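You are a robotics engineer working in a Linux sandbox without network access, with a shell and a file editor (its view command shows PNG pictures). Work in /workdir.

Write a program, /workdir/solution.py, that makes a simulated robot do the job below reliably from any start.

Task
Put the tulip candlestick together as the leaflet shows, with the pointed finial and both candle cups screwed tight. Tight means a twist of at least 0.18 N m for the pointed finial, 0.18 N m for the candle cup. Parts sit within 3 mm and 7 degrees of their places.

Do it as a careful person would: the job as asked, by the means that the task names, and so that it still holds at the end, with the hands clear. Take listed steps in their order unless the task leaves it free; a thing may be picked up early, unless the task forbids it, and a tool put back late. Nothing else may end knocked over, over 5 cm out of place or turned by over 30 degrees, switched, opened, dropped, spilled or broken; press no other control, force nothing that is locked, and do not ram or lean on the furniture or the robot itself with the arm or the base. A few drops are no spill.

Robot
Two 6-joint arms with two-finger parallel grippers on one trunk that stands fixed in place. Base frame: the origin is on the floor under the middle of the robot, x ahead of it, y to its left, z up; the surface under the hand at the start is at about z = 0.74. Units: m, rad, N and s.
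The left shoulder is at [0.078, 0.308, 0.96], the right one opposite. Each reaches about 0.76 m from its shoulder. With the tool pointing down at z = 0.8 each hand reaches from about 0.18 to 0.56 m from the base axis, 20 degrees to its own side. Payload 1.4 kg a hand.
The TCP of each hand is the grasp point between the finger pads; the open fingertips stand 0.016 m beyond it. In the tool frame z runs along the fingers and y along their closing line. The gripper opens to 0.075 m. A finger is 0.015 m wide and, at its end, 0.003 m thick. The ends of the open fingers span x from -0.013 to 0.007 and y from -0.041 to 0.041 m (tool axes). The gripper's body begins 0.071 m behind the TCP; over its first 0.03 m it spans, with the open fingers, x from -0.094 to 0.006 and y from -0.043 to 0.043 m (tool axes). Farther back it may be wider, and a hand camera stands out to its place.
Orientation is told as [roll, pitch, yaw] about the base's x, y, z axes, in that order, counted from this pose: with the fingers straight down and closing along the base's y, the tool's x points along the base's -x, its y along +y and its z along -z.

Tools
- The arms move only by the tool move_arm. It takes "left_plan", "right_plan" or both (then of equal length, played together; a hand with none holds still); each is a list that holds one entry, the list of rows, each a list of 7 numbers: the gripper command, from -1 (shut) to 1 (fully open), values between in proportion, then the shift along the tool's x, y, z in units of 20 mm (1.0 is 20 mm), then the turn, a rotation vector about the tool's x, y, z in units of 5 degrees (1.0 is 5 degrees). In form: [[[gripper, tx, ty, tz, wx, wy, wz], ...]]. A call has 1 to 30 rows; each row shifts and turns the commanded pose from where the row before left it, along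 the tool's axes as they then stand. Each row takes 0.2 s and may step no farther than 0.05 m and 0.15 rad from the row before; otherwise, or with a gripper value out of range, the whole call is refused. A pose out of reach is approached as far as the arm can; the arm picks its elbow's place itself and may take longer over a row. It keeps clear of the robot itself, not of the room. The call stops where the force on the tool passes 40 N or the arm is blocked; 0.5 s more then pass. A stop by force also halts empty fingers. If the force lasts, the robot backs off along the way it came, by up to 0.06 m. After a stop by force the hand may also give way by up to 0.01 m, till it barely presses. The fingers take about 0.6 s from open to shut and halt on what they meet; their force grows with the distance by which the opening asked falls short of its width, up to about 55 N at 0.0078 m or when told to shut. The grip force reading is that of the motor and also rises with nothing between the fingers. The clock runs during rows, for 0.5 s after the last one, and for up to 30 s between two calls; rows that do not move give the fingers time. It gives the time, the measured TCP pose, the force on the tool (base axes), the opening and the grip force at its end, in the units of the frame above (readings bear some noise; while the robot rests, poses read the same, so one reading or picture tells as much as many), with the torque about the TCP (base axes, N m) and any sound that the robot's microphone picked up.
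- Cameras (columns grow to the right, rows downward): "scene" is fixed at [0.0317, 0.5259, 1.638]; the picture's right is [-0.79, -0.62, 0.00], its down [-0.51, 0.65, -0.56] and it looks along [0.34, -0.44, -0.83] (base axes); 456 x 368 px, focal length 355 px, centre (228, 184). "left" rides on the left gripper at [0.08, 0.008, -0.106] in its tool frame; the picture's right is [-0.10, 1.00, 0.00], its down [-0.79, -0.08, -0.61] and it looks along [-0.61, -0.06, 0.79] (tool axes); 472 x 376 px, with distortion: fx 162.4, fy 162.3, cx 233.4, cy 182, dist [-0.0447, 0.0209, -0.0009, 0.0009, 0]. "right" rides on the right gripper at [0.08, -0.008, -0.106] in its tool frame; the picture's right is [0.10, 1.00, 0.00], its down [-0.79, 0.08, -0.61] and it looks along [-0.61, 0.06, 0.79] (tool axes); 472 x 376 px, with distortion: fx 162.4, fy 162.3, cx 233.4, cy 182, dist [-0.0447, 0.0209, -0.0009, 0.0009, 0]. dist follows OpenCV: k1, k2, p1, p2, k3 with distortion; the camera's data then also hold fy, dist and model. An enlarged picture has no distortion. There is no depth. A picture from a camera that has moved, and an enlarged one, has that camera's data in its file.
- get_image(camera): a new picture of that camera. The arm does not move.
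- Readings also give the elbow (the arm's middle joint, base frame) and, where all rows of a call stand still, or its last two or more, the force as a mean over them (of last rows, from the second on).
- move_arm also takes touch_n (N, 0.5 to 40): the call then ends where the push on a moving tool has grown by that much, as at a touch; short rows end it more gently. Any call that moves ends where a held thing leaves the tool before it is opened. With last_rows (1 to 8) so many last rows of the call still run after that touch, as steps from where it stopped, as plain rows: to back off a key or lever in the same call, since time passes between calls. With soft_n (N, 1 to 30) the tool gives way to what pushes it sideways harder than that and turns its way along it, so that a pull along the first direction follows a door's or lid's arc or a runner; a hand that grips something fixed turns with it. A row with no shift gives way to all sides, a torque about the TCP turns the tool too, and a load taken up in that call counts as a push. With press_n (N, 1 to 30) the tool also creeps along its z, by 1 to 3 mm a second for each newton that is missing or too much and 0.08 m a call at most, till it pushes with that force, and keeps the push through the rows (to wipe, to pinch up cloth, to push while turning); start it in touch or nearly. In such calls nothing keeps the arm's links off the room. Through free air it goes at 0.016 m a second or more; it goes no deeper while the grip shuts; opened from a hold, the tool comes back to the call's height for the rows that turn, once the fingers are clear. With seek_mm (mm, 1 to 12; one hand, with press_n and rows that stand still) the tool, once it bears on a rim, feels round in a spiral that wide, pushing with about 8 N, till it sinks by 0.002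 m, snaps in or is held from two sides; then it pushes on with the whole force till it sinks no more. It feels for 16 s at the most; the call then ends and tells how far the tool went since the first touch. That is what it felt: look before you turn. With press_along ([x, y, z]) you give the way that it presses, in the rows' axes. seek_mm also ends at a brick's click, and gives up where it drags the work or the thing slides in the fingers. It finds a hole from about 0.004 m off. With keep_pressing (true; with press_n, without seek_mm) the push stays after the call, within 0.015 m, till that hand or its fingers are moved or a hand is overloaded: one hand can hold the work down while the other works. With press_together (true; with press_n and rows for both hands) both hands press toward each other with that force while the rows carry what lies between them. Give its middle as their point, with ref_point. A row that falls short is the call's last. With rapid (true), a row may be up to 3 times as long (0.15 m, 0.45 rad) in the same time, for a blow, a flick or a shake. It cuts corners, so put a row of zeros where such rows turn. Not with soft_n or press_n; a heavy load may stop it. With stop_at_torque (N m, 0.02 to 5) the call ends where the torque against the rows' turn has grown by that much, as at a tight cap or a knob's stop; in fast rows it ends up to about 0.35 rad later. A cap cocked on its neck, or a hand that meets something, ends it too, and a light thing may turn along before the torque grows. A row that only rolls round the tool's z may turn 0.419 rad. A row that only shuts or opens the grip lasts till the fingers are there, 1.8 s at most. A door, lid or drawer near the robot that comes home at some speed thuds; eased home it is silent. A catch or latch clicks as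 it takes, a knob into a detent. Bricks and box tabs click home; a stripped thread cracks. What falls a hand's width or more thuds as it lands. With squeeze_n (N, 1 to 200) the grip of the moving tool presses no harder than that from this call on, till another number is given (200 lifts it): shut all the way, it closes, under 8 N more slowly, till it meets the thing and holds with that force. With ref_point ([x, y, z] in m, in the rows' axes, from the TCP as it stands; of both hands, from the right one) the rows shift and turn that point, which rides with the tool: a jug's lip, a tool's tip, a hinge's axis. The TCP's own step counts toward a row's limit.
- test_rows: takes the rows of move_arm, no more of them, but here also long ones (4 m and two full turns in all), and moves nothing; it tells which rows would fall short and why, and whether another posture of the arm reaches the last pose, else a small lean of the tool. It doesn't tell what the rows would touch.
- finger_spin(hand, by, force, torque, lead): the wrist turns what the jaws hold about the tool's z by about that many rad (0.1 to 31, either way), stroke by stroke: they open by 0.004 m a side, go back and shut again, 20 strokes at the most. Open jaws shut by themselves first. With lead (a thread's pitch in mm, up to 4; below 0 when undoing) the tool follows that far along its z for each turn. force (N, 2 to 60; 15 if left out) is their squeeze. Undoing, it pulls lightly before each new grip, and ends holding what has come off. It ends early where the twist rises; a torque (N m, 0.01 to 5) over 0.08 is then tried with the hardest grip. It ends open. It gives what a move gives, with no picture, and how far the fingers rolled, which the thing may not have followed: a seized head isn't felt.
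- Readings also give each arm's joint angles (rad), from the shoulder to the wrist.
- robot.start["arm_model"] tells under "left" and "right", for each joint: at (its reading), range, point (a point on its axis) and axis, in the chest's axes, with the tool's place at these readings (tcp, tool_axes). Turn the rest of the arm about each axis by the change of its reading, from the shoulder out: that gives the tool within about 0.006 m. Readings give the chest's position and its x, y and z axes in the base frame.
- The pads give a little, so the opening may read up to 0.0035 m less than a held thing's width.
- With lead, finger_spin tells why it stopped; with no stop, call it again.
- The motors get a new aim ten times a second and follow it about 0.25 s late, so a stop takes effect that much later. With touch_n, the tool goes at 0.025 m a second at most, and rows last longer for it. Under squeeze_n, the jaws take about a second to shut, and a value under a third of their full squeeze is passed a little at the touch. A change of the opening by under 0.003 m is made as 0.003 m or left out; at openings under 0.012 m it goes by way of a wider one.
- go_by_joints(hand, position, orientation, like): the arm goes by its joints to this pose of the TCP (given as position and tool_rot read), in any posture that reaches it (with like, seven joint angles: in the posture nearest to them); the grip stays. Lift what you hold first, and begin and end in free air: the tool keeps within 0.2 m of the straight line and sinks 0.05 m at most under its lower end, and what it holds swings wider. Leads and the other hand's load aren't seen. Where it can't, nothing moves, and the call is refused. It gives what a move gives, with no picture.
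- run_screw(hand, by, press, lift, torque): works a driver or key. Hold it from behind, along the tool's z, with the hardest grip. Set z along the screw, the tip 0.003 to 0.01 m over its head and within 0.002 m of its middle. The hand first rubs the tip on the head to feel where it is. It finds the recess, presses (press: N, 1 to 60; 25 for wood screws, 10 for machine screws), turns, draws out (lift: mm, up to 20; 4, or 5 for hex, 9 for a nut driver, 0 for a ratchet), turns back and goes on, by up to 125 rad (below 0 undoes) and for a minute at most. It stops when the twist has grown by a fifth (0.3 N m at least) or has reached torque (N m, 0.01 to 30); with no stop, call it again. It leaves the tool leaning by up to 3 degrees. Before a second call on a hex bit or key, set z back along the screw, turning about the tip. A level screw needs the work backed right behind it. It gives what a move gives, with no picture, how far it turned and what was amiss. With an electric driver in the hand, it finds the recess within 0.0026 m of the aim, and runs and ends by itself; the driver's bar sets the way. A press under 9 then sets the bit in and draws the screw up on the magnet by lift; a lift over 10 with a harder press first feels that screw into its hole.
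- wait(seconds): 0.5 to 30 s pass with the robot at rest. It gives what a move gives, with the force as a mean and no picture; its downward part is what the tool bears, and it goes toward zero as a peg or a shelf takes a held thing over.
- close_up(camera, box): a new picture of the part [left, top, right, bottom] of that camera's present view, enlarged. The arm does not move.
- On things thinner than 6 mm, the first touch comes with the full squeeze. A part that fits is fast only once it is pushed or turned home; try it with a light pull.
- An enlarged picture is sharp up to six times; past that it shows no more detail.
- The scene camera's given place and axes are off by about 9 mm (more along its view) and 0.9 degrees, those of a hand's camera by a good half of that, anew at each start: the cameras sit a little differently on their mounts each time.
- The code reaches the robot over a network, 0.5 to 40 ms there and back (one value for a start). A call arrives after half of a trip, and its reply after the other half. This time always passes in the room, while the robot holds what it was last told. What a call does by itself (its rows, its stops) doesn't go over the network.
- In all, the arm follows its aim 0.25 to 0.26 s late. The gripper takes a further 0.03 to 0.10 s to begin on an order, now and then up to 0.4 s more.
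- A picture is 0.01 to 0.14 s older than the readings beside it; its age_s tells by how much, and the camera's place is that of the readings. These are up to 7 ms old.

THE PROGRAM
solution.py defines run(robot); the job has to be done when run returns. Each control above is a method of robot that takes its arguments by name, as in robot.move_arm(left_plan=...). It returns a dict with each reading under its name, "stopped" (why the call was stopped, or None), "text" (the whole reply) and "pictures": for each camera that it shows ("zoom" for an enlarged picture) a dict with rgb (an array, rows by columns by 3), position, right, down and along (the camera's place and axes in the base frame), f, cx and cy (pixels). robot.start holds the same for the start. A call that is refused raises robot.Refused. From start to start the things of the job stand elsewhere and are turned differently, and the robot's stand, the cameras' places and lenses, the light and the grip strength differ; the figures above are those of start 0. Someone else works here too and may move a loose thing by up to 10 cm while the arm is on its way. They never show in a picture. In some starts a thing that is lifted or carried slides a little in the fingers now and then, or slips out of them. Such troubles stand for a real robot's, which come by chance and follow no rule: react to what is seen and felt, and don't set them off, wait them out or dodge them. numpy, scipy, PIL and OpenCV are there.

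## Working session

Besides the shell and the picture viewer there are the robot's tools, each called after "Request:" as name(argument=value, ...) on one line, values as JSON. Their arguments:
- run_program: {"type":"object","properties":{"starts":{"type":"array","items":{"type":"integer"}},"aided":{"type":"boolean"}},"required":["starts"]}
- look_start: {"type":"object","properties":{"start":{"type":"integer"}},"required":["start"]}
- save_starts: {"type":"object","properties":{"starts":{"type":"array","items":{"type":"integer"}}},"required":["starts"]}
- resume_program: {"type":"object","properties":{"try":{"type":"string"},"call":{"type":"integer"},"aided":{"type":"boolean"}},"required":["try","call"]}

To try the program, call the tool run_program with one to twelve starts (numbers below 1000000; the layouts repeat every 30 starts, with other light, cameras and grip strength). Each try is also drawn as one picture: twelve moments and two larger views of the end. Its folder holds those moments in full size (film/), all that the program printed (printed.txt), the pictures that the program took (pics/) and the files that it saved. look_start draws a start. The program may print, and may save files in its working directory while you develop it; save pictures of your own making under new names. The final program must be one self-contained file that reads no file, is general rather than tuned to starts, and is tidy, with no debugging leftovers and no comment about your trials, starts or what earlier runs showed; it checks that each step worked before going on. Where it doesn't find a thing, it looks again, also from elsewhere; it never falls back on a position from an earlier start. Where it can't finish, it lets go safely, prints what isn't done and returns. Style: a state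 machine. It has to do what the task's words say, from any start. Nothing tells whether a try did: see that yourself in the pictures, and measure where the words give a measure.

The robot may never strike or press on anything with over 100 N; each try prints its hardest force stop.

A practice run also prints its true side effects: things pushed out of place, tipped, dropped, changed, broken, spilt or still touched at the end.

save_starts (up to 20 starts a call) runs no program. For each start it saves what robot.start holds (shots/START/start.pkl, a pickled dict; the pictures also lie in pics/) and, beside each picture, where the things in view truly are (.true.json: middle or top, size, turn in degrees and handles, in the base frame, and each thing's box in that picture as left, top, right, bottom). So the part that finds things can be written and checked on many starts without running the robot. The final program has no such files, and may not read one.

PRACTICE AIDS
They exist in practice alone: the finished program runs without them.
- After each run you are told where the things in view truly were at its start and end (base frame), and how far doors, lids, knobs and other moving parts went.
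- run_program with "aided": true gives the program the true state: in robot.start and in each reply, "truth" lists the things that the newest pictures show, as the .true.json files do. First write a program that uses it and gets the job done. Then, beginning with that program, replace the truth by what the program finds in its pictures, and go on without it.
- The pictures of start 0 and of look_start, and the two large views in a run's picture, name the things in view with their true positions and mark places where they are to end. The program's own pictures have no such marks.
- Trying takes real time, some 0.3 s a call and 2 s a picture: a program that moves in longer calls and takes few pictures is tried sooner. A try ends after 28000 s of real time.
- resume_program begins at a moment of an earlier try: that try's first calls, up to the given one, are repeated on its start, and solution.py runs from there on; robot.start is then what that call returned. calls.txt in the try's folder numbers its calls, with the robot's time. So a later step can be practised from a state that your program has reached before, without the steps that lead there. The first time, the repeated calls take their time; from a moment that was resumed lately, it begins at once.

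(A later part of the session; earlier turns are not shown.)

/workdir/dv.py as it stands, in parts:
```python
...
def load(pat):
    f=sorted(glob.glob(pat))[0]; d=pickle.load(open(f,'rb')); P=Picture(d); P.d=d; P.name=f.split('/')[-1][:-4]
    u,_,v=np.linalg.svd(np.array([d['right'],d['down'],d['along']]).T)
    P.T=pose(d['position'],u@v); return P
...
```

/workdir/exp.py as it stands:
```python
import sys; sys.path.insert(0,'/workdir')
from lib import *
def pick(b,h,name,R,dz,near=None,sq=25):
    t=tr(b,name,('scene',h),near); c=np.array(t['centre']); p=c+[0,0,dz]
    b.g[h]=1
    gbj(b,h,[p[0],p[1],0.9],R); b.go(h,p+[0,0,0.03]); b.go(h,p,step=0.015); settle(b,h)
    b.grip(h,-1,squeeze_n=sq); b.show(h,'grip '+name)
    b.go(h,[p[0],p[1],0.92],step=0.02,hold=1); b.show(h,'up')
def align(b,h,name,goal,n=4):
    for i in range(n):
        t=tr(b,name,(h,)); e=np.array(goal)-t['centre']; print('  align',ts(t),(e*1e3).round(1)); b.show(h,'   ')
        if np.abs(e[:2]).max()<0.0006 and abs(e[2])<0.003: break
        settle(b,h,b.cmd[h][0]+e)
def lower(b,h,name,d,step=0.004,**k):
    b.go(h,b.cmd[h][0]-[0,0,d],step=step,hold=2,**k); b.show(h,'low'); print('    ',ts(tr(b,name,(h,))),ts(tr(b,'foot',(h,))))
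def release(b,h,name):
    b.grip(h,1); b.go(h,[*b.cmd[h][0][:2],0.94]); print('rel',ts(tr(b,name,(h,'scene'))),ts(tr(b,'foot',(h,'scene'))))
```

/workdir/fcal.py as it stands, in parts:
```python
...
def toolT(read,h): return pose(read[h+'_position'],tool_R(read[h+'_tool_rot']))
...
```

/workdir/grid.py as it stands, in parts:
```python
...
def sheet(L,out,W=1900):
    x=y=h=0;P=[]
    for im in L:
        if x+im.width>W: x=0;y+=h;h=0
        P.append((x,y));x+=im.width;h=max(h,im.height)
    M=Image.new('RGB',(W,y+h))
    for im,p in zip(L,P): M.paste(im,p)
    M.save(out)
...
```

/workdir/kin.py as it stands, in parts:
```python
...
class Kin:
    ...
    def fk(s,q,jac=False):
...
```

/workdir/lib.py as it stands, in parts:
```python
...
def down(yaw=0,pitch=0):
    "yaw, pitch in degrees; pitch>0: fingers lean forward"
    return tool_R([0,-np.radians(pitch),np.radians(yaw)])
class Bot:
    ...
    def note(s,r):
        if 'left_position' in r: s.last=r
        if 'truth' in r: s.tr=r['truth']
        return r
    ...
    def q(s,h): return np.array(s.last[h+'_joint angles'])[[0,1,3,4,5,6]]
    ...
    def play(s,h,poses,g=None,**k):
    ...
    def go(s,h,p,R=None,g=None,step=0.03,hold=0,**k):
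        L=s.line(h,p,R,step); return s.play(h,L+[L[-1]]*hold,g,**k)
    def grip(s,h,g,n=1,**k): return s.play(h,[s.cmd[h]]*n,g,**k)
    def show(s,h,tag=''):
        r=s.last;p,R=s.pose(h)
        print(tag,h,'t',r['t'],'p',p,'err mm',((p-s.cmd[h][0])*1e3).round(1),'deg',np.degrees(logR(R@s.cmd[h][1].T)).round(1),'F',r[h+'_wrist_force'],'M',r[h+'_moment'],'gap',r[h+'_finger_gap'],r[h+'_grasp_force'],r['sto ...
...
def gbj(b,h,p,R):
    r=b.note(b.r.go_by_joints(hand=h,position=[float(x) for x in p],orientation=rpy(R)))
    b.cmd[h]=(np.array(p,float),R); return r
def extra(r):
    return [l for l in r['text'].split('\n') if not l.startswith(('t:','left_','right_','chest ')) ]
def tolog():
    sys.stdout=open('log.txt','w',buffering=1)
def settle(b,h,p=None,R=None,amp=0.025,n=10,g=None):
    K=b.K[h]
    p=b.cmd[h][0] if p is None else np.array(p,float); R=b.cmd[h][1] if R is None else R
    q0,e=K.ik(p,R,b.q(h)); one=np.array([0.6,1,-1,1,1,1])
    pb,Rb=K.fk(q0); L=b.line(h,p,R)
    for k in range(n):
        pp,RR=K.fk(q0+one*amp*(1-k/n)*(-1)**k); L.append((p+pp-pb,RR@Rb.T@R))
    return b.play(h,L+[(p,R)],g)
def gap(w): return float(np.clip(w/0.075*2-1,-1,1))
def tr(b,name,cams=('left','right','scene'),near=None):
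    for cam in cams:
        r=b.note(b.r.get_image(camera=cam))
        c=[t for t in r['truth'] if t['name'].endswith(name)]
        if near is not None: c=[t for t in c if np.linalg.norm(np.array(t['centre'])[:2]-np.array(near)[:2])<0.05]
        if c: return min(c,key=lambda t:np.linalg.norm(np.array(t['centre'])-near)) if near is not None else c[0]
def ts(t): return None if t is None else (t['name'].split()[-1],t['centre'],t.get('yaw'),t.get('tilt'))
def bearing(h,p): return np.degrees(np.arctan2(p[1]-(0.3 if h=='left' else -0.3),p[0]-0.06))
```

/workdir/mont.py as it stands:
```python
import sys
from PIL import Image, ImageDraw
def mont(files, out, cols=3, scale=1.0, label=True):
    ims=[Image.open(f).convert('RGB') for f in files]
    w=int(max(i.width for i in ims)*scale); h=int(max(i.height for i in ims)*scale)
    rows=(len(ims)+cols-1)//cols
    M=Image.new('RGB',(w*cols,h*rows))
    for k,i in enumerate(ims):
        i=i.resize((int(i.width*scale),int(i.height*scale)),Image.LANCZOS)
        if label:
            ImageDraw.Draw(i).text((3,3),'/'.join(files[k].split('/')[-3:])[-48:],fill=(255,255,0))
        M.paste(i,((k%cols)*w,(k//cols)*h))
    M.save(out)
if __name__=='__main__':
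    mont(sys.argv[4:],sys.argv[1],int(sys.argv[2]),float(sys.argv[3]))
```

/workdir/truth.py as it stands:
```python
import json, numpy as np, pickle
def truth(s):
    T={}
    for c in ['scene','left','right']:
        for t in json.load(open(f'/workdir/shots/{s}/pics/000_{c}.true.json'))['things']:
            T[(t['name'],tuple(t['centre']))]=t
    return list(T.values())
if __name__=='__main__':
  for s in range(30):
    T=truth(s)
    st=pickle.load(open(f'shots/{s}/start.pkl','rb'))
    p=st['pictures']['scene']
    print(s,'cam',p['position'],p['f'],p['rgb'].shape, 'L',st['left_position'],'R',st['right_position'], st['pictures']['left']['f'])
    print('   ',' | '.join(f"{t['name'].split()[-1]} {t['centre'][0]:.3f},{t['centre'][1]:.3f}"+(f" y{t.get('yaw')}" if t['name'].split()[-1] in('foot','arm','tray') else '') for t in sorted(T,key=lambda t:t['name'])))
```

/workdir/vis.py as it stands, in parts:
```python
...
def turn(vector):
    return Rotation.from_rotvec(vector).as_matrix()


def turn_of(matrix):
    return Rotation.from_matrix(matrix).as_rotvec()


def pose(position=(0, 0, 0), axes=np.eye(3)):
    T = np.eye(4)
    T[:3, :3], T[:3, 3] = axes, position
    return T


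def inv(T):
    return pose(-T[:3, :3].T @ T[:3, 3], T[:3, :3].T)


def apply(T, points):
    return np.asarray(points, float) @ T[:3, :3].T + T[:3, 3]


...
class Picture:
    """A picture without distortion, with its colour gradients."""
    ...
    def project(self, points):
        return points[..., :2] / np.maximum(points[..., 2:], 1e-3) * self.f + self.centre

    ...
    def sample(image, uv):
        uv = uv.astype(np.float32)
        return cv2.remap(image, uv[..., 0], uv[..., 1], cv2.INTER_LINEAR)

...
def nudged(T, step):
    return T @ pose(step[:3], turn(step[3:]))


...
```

```bash
cd /workdir; cat > t4.py <<'EOF'
from dv import *
from kin import Kin
from fcal import toolT
from scipy.optimize import least_squares
O=pickle.load(open('tmp/obs.pkl','rb'))
def grav(K,q):
    p,R,J,P=K.fk(q,True); A=J[3:].T
    ms=[((P[1]+P[2])/2,1.5,2),((P[2]+P[3])/2,1.0,3),(P[4],0.5,4),(p-R[:,2]*0.1-R[:,0]*0.04,0.9,6)]
    t=np.zeros(6)
    for c,m,n in ms:
        for i in range(n): t[i]+=A[i]@np.cross(c-P[i],[0,0,-9.8*m])
    return t
for st in (0,17):
  s0=pickle.load(open(f'shots/{st}/start.pkl','rb'))
  for h in ('left','right'):
    K=Kin(s0,h); L=[m for m in O if m['st']==st and m['h']==h and m['sup']>0.3]
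    for m in L: m['q']=np.array(m['read'][h+'_joint angles'])[K.idx]; m['g']=grav(K,m['q'])
    def FK(q): return pose(*K.fk(q))
    def errs(x):
        out=[]
        for m in L:
            Tt=pose(x[13:16],turn(x[25:28]))@FK(m['q']+x[:6]+x[19:25]*m['g']+x[28:34]*(m['q']-K.at))@inv(FK(m['q']))@toolT(m['read'],h)@pose(x[16:19])
            Tw=pose([0,0,0.001])@m['Tw'] if m['name']=='foot' else m['Tw']
            Tp=inv(Tt@inv(nudged(m['Tm'],x[6:12])))@Tw
            if m['name']!='foot':
                d=inv(m['T'])@Tp; Tp=Tp@pose(axes=turn([0,0,-turn_of(d[:3,:3])[2]]))
            d=inv(m['T'])@Tp; out.append(np.r_[d[:3,3],turn_of(d[:3,:3])])
        return np.array(out)
    W=[np.linalg.cholesky(np.linalg.inv(np.linalg.inv(m['H'])+np.diag([.001]*3+[.005,.005,.02])**2)).T for m in L]
    sc=np.r_[[1e3]*3,[57.3]*3]; print(st,h)
    for tag,sl,sd in (('none',slice(0,0),0),('base',slice(13,16),.02),('tool',slice(16,19),.02),('grav',slice(19,25),.02),('baserot',slice(25,28),.03),('gain',slice(28,34),.03)):
        S=np.full(34,1e-7); S[:6]=.05; S[6:9]=.0007; S[9:12]=.006; S[sl]=sd
        fr=S>1e-6
        def full(y): x=np.zeros(34); x[fr]=y*S[fr]; return x
        r=least_squares(lambda y:np.r_[np.hstack([w@e for w,e in zip(W,errs(full(y)))]),y],np.zeros(fr.sum())); x=full(r.x)
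        print('  ',tag,round(r.cost),(np.sqrt((errs(x)**2).mean(0))*sc).round(1),'dq',np.degrees(x[:6]).round(1),(x[sl]*1e3).round(1))
EOF
python3 t4.py
```

```text
0 left
   none 46 [1.3 1.1 0.6 0.5 0.4 1.2] dq [-0.4  0.   0.4 -0.3 -0.8 -3. ] []
   base 32 [0.7 0.5 0.6 0.5 0.4 1.4] dq [-0.1 -0.4  1.  -0.4 -0.5 -3. ] [3.1 0.2 0.1]
   tool 45 [1.2 1.1 0.6 0.5 0.4 1.1] dq [-0.4  0.1  0.5 -0.4 -0.8 -3.1] [-0.5 -1.3 -0.4]
   grav 41 [1.4 0.9 0.5 0.4 0.4 1.2] dq [-0.4 -0.3  0.7 -0.3 -0.8 -3. ] [-0.   0.5 -1.4  8.2  8.9 -0. ]
   baserot 28 [0.8 0.7 0.5 0.4 0.3 1.2] dq [-1.9  0.5  0.5 -0.4 -0.5 -2.8] [ -1.5  -8.5 -30.7]
   gain 27 [0.7 0.5 0.4 0.4 0.4 1.3] dq [ 0.3 -0.1  0.4 -0.4 -0.5 -2.9] [-9.4 -1.  -3.  -7.1 -9.9 -5.5]
0 right
   none 218 [2.1 3.5 3.8 0.4 0.4 0.7] dq [-1.7  2.6 -2.2  4.2 -0.8 -2.4] []
   base 39 [1.1 1.2 0.8 0.4 0.3 1. ] dq [-0.   0.   0.7  4.5 -1.1 -2.1] [22.9 -2.3 -3.5]
   tool 217 [2.1 3.5 3.8 0.4 0.4 0.7] dq [-1.7  2.6 -2.1  4.2 -0.8 -2.4] [-1.  -0.5  0.3]
   grav 81 [1.5 1.5 1.9 0.4 0.4 0.6] dq [-1.7  3.5 -4.6  4.  -0.8 -2.5] [  0.   -1.9   6.7  19.3 -32.5  -0. ]
   baserot 52 [1.  1.4 1.  0.5 0.3 1. ] dq [-5.2  0.9  0.6  4.2 -0.9 -2.2] [ 9.2 -5.9 90.8]
   gain 79 [1.3 1.3 2.  0.5 0.5 0.7] dq [-1.5  3.1 -2.2  3.4 -0.8 -2.5] [ -6.4 -44.7 -25.5 -26.9  13.7  -5.5]
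17 left
   none 136 [2.4 3.  1.6 0.4 0.5 1.1] dq [-0.2  0.8 -0.4  0.8  0.2 -2.6] []
   base 35 [0.9 0.8 0.6 0.5 0.3 1.4] dq [ 0.5 -0.7  1.4  0.7  0.6 -2.7] [10.   0.7 -1.5]
   tool 133 [2.4 2.8 1.7 0.4 0.5 1. ] dq [-0.3  0.9 -0.4  0.7  0.2 -2.7] [-0.6 -1.5 -1.8]
   grav 109 [2.7 2.3 0.8 0.4 0.5 1.1] dq [-0.2  1.  -1.1  0.8  0.2 -2.6] [ 0.  -0.6  1.3 11.7  6.9  0. ]
   baserot 37 [1.  0.9 0.7 0.5 0.3 1.3] dq [-2.5  0.2  0.9  0.6  0.7 -2.6] [ -3.8  -7.9 -51.5]
   gain 30 [0.9 0.7 0.6 0.4 0.4 1.2] dq [ 1.   1.  -0.6  0.6  0.6 -2.6] [-22.3 -17.6 -10.  -13.4 -16.1 -10. ]
17 right
   none 68 [0.9 0.8 2.2 0.5 0.2 1.3] dq [ 1.  -1.   1.6 -2.6  0.9 -1.9] []
   base 32 [1.1 0.8 0.7 0.4 0.2 1. ] dq [ 0.5  0.2  1.  -3.4  0.9 -1.9] [-7.5 -0.   5.6]
   tool 50 [0.9 1.  1.7 0.5 0.3 1.3] dq [ 1.  -0.7  1.7 -3.   0.9 -1.9] [ 1.   0.5 -5.7]
   grav 36 [0.9 1.  1.2 0.4 0.1 1.4] dq [ 1.  -2.8  3.  -2.8  1.  -1.9] [-0.   2.5 -3.5  8.8 24.1 -0. ]
   baserot 28 [1.1 0.9 0.8 0.3 0.2 0.7] dq [-0.4  0.7  0.4 -2.9  0.7 -1.7] [ -0.6 -14.2  11.1]
   gain 31 [0.9 0.8 1.1 0.4 0.1 1.4] dq [ 1.  -1.9  1.7 -2.4  1.  -1.8] [ -2.1  25.4   3.3  -8.4 -14.4   8.7]
```

```bash
cd /workdir; python3 mont.py tmp/a.png 5 0.8 $(for s in 1 3 7 12 16 19 22 25 27 29; do echo shots/$s/pics/000_left.png; done; for s in 1 3 7 12 16; do echo shots/$s/pics/000_right.png; done)
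```

```text
(no output)
```

View /workdir/tmp/a.png

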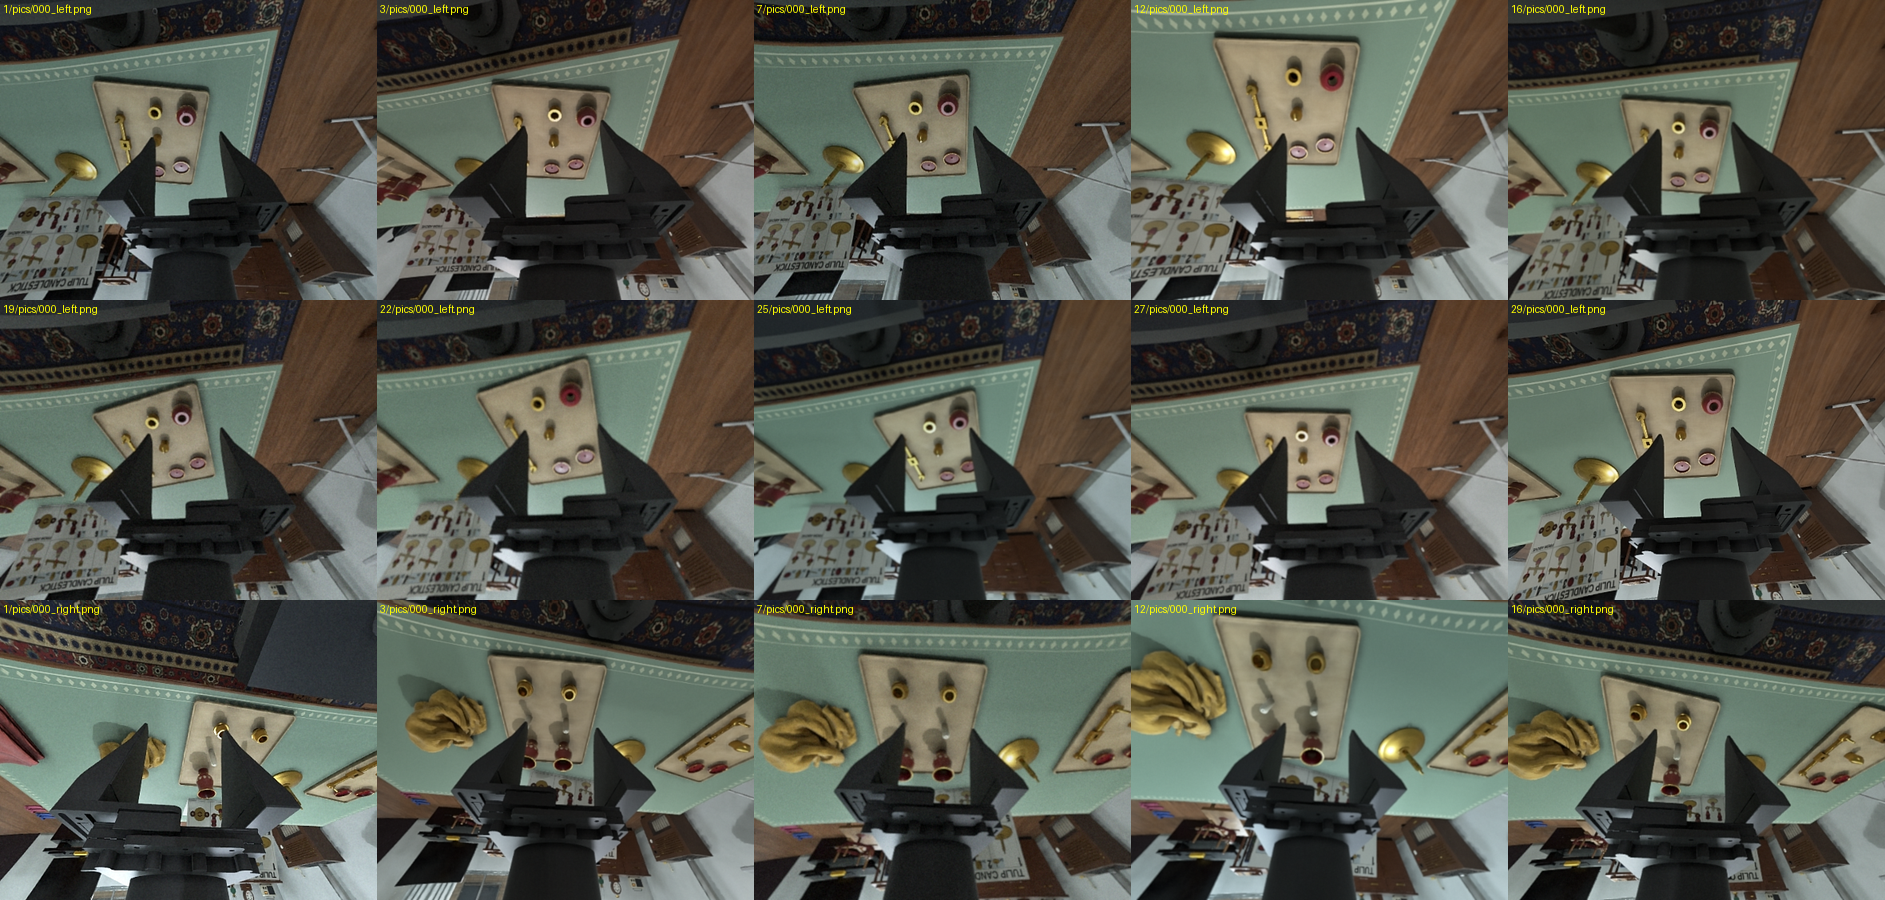

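```bash
cd /workdir; cat > solution.py <<'EOF'
import sys; sys.path.insert(0,'/workdir')
from exp import *
def roll(b,h,p,a0,a1,g,rate=10,**k):
    n=int(np.ceil(abs(a1-a0)/rate)); return b.play(h,[(p,down(a)) for a in np.linspace(a0,a1,n+1)[1:]],g,**k)
def ex(r): return [l for l in extra(r) if 'allow' not in l]
def run(robot):
    tolog()
    b=Bot(robot); h='left'
    F=np.array([0.354,0.023,0.74]); B=bearing(h,F); name='finial'
    p=np.array([0.352,0.022,0.875])
    gbj(b,h,p+[0,0,0.05],down(B+20))
    for sq in (15,30,40,200):
        b.grip(h,gap(0.05)); b.go(h,p,down(B+20)); settle(b,h,amp=0.02,n=8)
        b.grip(h,-1,squeeze_n=sq); b.show(h,f'grip {sq}'); a=B+20
        for j in range(5):
            q0=b.K[h].ik(p,down(a-6),b.q(h))[0]
            r=roll(b,h,p,a,a-6,-1,rate=3); a-=6; r=b.note(robot.wait(seconds=0.5)); print('   ',r[h+'_moment'],r[h+'_mean force'],np.degrees(q0-b.q(h)).round(1),ex(r),tr(b,name,(h,'right'))['yaw'],ts(tr(b,'foot',(h,'right'))))
        b.grip(h,gap(0.05)); print('open',tr(b,name,(h,'right'))['yaw'],tr(b,'arm',(h,'right'))['yaw'])
    b.grip(h,1); b.go(h,p+[0,0,0.05])
EOF
```

```text
(no output)
```

Request:
resume_program(try="014_start0", call=303, aided=true)

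```text
start 0: the program ran to its end; ended at 483 s after 111 calls; force stops 0; side effects: none; picture: runs/016_start0/film.png
truly, at the start (base frame, m): candlestick foot middle [0.457, 0.036, 0.8], turned -79.0 degrees; red glass ball middle [0.263, 0.465, 0.767], turned -86.0 degrees; brass collar middle [0.269, 0.386, 0.758], turned -86.0 degrees; candlestick arm middle [0.39, 0.297, 0.764], turned 4.0 degrees; drip dish middle [0.453, 0.479, 0.754], turned -86.0 degrees; short candle middle [0.373, -0.2, 0.778], turned -89.0 degrees; tulip shade middle [0.478, -0.198, 0.792], turned -89.0 degrees; drip dish middle [0.489, 0.397, 0.754], turned -86.0 degrees; short candle middle [0.375, -0.311, 0.778], turned -89.0 degrees; tulip shade middle [0.48, -0.31, 0.792], turned -89.0 degrees; pointed finial middle [0.354, 0.392, 0.768], turned -86.0 degrees; candle cup middle [0.283, -0.201, 0.766], turned -89.0 degrees; candle cup middle [0.285, -0.313, 0.766], turned -89.0 degrees; right candlestick tray middle [0.394, -0.255, 0.747], turned -89.0 degrees; left candlestick tray middle [0.384, 0.385, 0.747], turned -86.0 degrees; yellow t-shirt middle [0.401, -0.559, 0.773], its own corners (two of the hem, then the upper outer ends) [[0.337, -0.554, 0.741], [0.375, -0.564, 0.741], [0.426, -0.652, 0.741], [0.351, -0.48, 0.741]], the middle of its top edge [0.498, -0.575, 0.741], 22% lying open
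truly, at the end (base frame, m): candlestick foot middle [0.353, 0.025, 0.8], turned -82.0 degrees; red glass ball middle [0.354, 0.025, 0.789], turned -172.0 degrees; brass collar middle [0.354, 0.025, 0.822], turned -158.0 degrees; candlestick arm middle [0.353, 0.025, 0.852], turned -85.0 degrees; drip dish middle [0.453, 0.478, 0.754], turned -86.0 degrees; short candle middle [0.373, -0.2, 0.778], turned -89.0 degrees; tulip shade middle [0.478, -0.198, 0.792], turned -89.0 degrees; drip dish middle [0.489, 0.397, 0.754], turned -86.0 degrees; tulip shade middle [0.48, -0.31, 0.792], turned -89.0 degrees; pointed finial middle [0.353, 0.025, 0.87], turned -176.0 degrees; candle cup middle [0.283, -0.201, 0.766], turned -89.0 degrees; candle cup middle [0.285, -0.313, 0.766], turned -89.0 degrees; right candlestick tray middle [0.394, -0.255, 0.747], turned -89.0 degrees; left candlestick tray middle [0.384, 0.385, 0.747], turned -86.0 degrees; candlestick leaflet middle [0.737, -0.132, 0.873], turned -86.0 degrees
```

```bash
cd /workdir; cut -c1-220 runs/016_start0/log.txt
```

```text
grip 15 left t 419.1 p [0.3524 0.0217 0.8748] err mm [ 0.4 -0.3 -0.2] deg [-0.  -0.1 -0.1] F [-0.2, 0.8, 0.4] M [-0.08, 0.0, -0.02] gap 0.0292 13.8 
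    [0.02, -0.03, 0.19] [-1.77, 1.08, 0.18] [ 0.1  0.3 -0.7  0.4 -0.  -1.7] [] -166.0 ('foot', [0.354, 0.023, 0.8], -78.0, 0)
    [0.08, -0.08, 0.18] [-1.47, 0.03, -0.13] [ 0.2  0.5 -0.9  0.7  0.2 -1.9] [] -166.0 ('foot', [0.354, 0.023, 0.8], -78.0, 0)
    [-0.03, -0.05, 0.19] [-1.51, 1.2, 0.07] [ 0.2  0.3 -0.5  0.6  0.3 -1.8] [] -166.0 ('foot', [0.354, 0.023, 0.8], -78.0, 0)
    [-0.02, -0.04, 0.28] [-0.52, -0.14, 0.23] [ 0.4  0.1 -0.4  0.4  0.5 -2.3] [] -166.0 ('foot', [0.354, 0.023, 0.8], -78.0, 0)
    [-0.06, -0.04, 0.24] [-0.72, 0.65, -0.01] [ 0.3  0.  -0.   0.2  0.4 -2.1] [] -166.0 ('foot', [0.354, 0.023, 0.8], -78.0, 0)
open -166.0 -80.0
grip 30 left t 436.2 p [0.3513 0.0223 0.8717] err mm [-0.7  0.3 -3.3] deg [ 0.3  0.4 -0. ] F [0.2, 0.6, 0.4] M [-0.17, 0.05, -0.02] gap 0.0284 26.3 
    [0.21, -0.06, 0.34] [-1.26, -0.11, -0.1] [ 0.3 -0.2 -0.7  0.4  0.2 -2.9] [] -166.0 ('foot', [0.354, 0.023, 0.8], -78.0, 0)
    [0.17, -0.13, 0.33] [-2.25, 0.99, 0.12] [ 0.3  0.1 -0.8  0.8  0.1 -2.8] [] -166.0 ('foot', [0.354, 0.023, 0.8], -78.0, 0)
    [-0.01, -0.03, 0.32] [-0.69, -0.3, 0.18] [ 0.3  0.2 -0.9  1.1  0.3 -2.7] [] -166.0 ('foot', [0.354, 0.023, 0.8], -78.0, 0)
    [-0.02, 0.05, 0.42] [-0.09, 0.03, 0.05] [ 0.5  0.  -0.8  0.8  0.4 -3.4] [] -166.0 ('foot', [0.354, 0.023, 0.8], -78.0, 0)
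    [0.03, -0.05, 0.39] [-1.37, 0.64, 0.09] [ 0.4 -0.1 -0.5  0.6  0.4 -3.1] [] -166.0 ('foot', [0.354, 0.023, 0.8], -78.0, 0)
open -166.0 -80.0
grip 40 left t 453.5 p [0.3513 0.0225 0.8712] err mm [-0.7  0.5 -3.8] deg [ 0.2  0.5 -0. ] F [0.7, -0.3, -0.2] M [-0.07, 0.03, 0.01] gap 0.0284 32.7 
    [0.26, -0.05, 0.37] [-1.55, -0.24, -0.13] [ 0.3 -0.2 -0.8  0.5  0.2 -2.9] [] -167.0 ('foot', [0.354, 0.023, 0.8], -78.0, 0)
    [0.25, -0.06, 0.38] [-1.42, -0.45, -0.07] [ 0.2 -0.2 -0.7  0.7 -0.  -3.1] [] -167.0 ('foot', [0.354, 0.023, 0.8], -78.0, 0)
    [0.03, -0.11, 0.39] [-2.16, 0.88, 0.26] [ 0.3 -0.1 -0.8  1.  -0.  -3. ] [] -167.0 ('foot', [0.354, 0.023, 0.8], -78.0, 0)
    [0.02, -0.06, 0.45] [-0.05, -0.36, -0.11] [ 0.5 -0.1 -0.6  0.7  0.4 -3.8] [] -167.0 ('foot', [0.354, 0.023, 0.8], -78.0, 0)
    [0.03, -0.07, 0.44] [-0.95, 0.35, -0.14] [ 0.4 -0.3 -0.4  0.3  0.4 -3.7] [] -167.0 ('foot', [0.354, 0.023, 0.8], -78.0, 0)
open -167.0 -80.0
grip 200 left t 469.9 p [0.3515 0.0226 0.8711] err mm [-0.5  0.6 -3.9] deg [0.3 0.4 0.1] F [0.9, -1.3, 0.0] M [0.13, 0.0, -0.02] gap 0.0284 55.1 
    [0.31, -0.1, 0.6] [-2.08, -0.22, 0.21] [ 0.3 -0.2 -0.8  0.3  0.1 -4.2] [] -168.0 ('foot', [0.354, 0.023, 0.8], -78.0, 0)
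    [0.33, -0.14, 0.61] [-1.96, 0.26, 0.1] [ 0.3 -0.1 -0.8  0.5 -0.2 -4.6] [] -169.0 ('foot', [0.354, 0.024, 0.8], -79.0, 0)
    [0.29, -0.12, 0.61] [-2.6, 1.03, 0.2] [ 0.4 -0.2 -0.7  0.3 -0.3 -4.6] [] -174.0 ('foot', [0.354, 0.024, 0.8], -82.0, 0)
    [0.27, -0.05, 0.67] [-0.55, -0.68, -0.01] [ 0.5 -0.2 -0.6  0.4 -0.3 -5. ] [] -176.0 ('foot', [0.353, 0.025, 0.8], -82.0, 0)
    [0.04, -0.07, 0.69] [-0.46, -0.38, 0.2] [ 0.4 -0.3 -0.4  0.5 -0.1 -4.7] [] -176.0 ('foot', [0.353, 0.025, 0.8], -82.0, 0)
open -176.0 -85.0
```

```bash
cd /workdir; cat > t5.py <<'EOF'
from dv import *
from truth import truth
import colorsys
def hsv(c): h,s,v=colorsys.rgb_to_hsv(*(np.array(c)/255)); return np.array([(h*360+60)%360-60,s,v])
R={}; tiles=[]
for s in range(30):
    st=pickle.load(open(f'shots/{s}/start.pkl','rb')); T=truth(s)
    top=np.zeros((120,240,3),np.uint8)
    for h in ('left','right'):
        d=st['pictures'][h]; P=Picture(d); u,_,v=np.linalg.svd(np.array([d['right'],d['down'],d['along']]).T); P.T=pose(d['position'],u@v)
        H=cv2.cvtColor(P.rgb.astype(np.float32)/255,cv2.COLOR_RGB2HSV)[20:170,80:400]; rgb=P.rgb[20:170,80:400]
        g=(H[...,0]>90)&(H[...,0]<190)&(H[...,1]>0.1)&(H[...,2]>0.3); t=(H[...,0]>20)&(H[...,0]<55)&(H[...,1]>0.12)&(H[...,1]<0.45)&(H[...,2]>0.5)
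        R.setdefault('green',[]).append(hsv(np.median(rgb[g],0))); R.setdefault('tray',[]).append(hsv(np.median(rgb[t],0)))
        x,y=np.meshgrid(np.arange(120)*.005+.1,.6-np.arange(240)*.005,indexing='ij'); X=np.stack([x,y,0*x+.74],-1)
        im=P.sample(P.rgb,P.project(apply(inv(P.T),X))); sl=np.s_[:,:120] if h=='left' else np.s_[:,120:]; top[sl]=im[sl]
    cv2.circle(top,(123,50),14,(255,0,0)); tiles.append(Image.fromarray(top[::-1,30:210]).resize((270,180)))
    # clearance to trays
    cl=[]
    for t in T:
        if 'tray' in t['name']:
            p=turn([0,0,-np.radians(t['yaw'])])[:2,:2]@(np.array([.35,-.015])-t['centre'][:2]); cl.append(np.linalg.norm((np.abs(p)-[.14,.175]).clip(0)))
    print(s,np.round(cl,3),end='; ')
for k in R: print('\n',k,np.min(R[k],0),np.median(R[k],0),np.max(R[k],0))
sheet(tiles,'tmp/a.png',1620)
EOF
python3 t5.py
```

```text
0 [0.101 0.257]; 1 [0.15  0.198]; 2 [0.105 0.266]; 3 [0.111 0.257]; 4 [0.101 0.237]; 5 [0.265 0.131]; 6 [0.164 0.211]; 7 [0.097 0.232]; 8 [0.235 0.084]; 9 [0.219 0.139]; 10 [0.214 0.106]; 11 [0.215 0.157]; 12 [0.127 0.237]; 13 [0.225 0.09 ]; 14 [0.115 0.257]; 15 [0.201 0.159]; 16 [0.151 0.208]; 17 [0.152 0.201]; 18 [0.269 0.132]; 19 [0.21  0.105]; 20 [0.116 0.241]; 21 [0.103 0.212]; 22 [0.124 0.22 ]; 23 [0.266 0.123]; 24 [0.206 0.158]; 25 [0.126 0.26 ]; 26 [0.151 0.206]; 27 [0.244 0.092]; 28 [0.116 0.246]; 29 [0.12  0.256]; 
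 green [101.25     0.1271   0.3804] [138.1304   0.1702   0.5137] [157.7778   0.2109   0.6941]

 tray [33.0612  0.1603  0.5137] [42.967   0.2429  0.5902] [53.7931  0.3224  0.7647]
```

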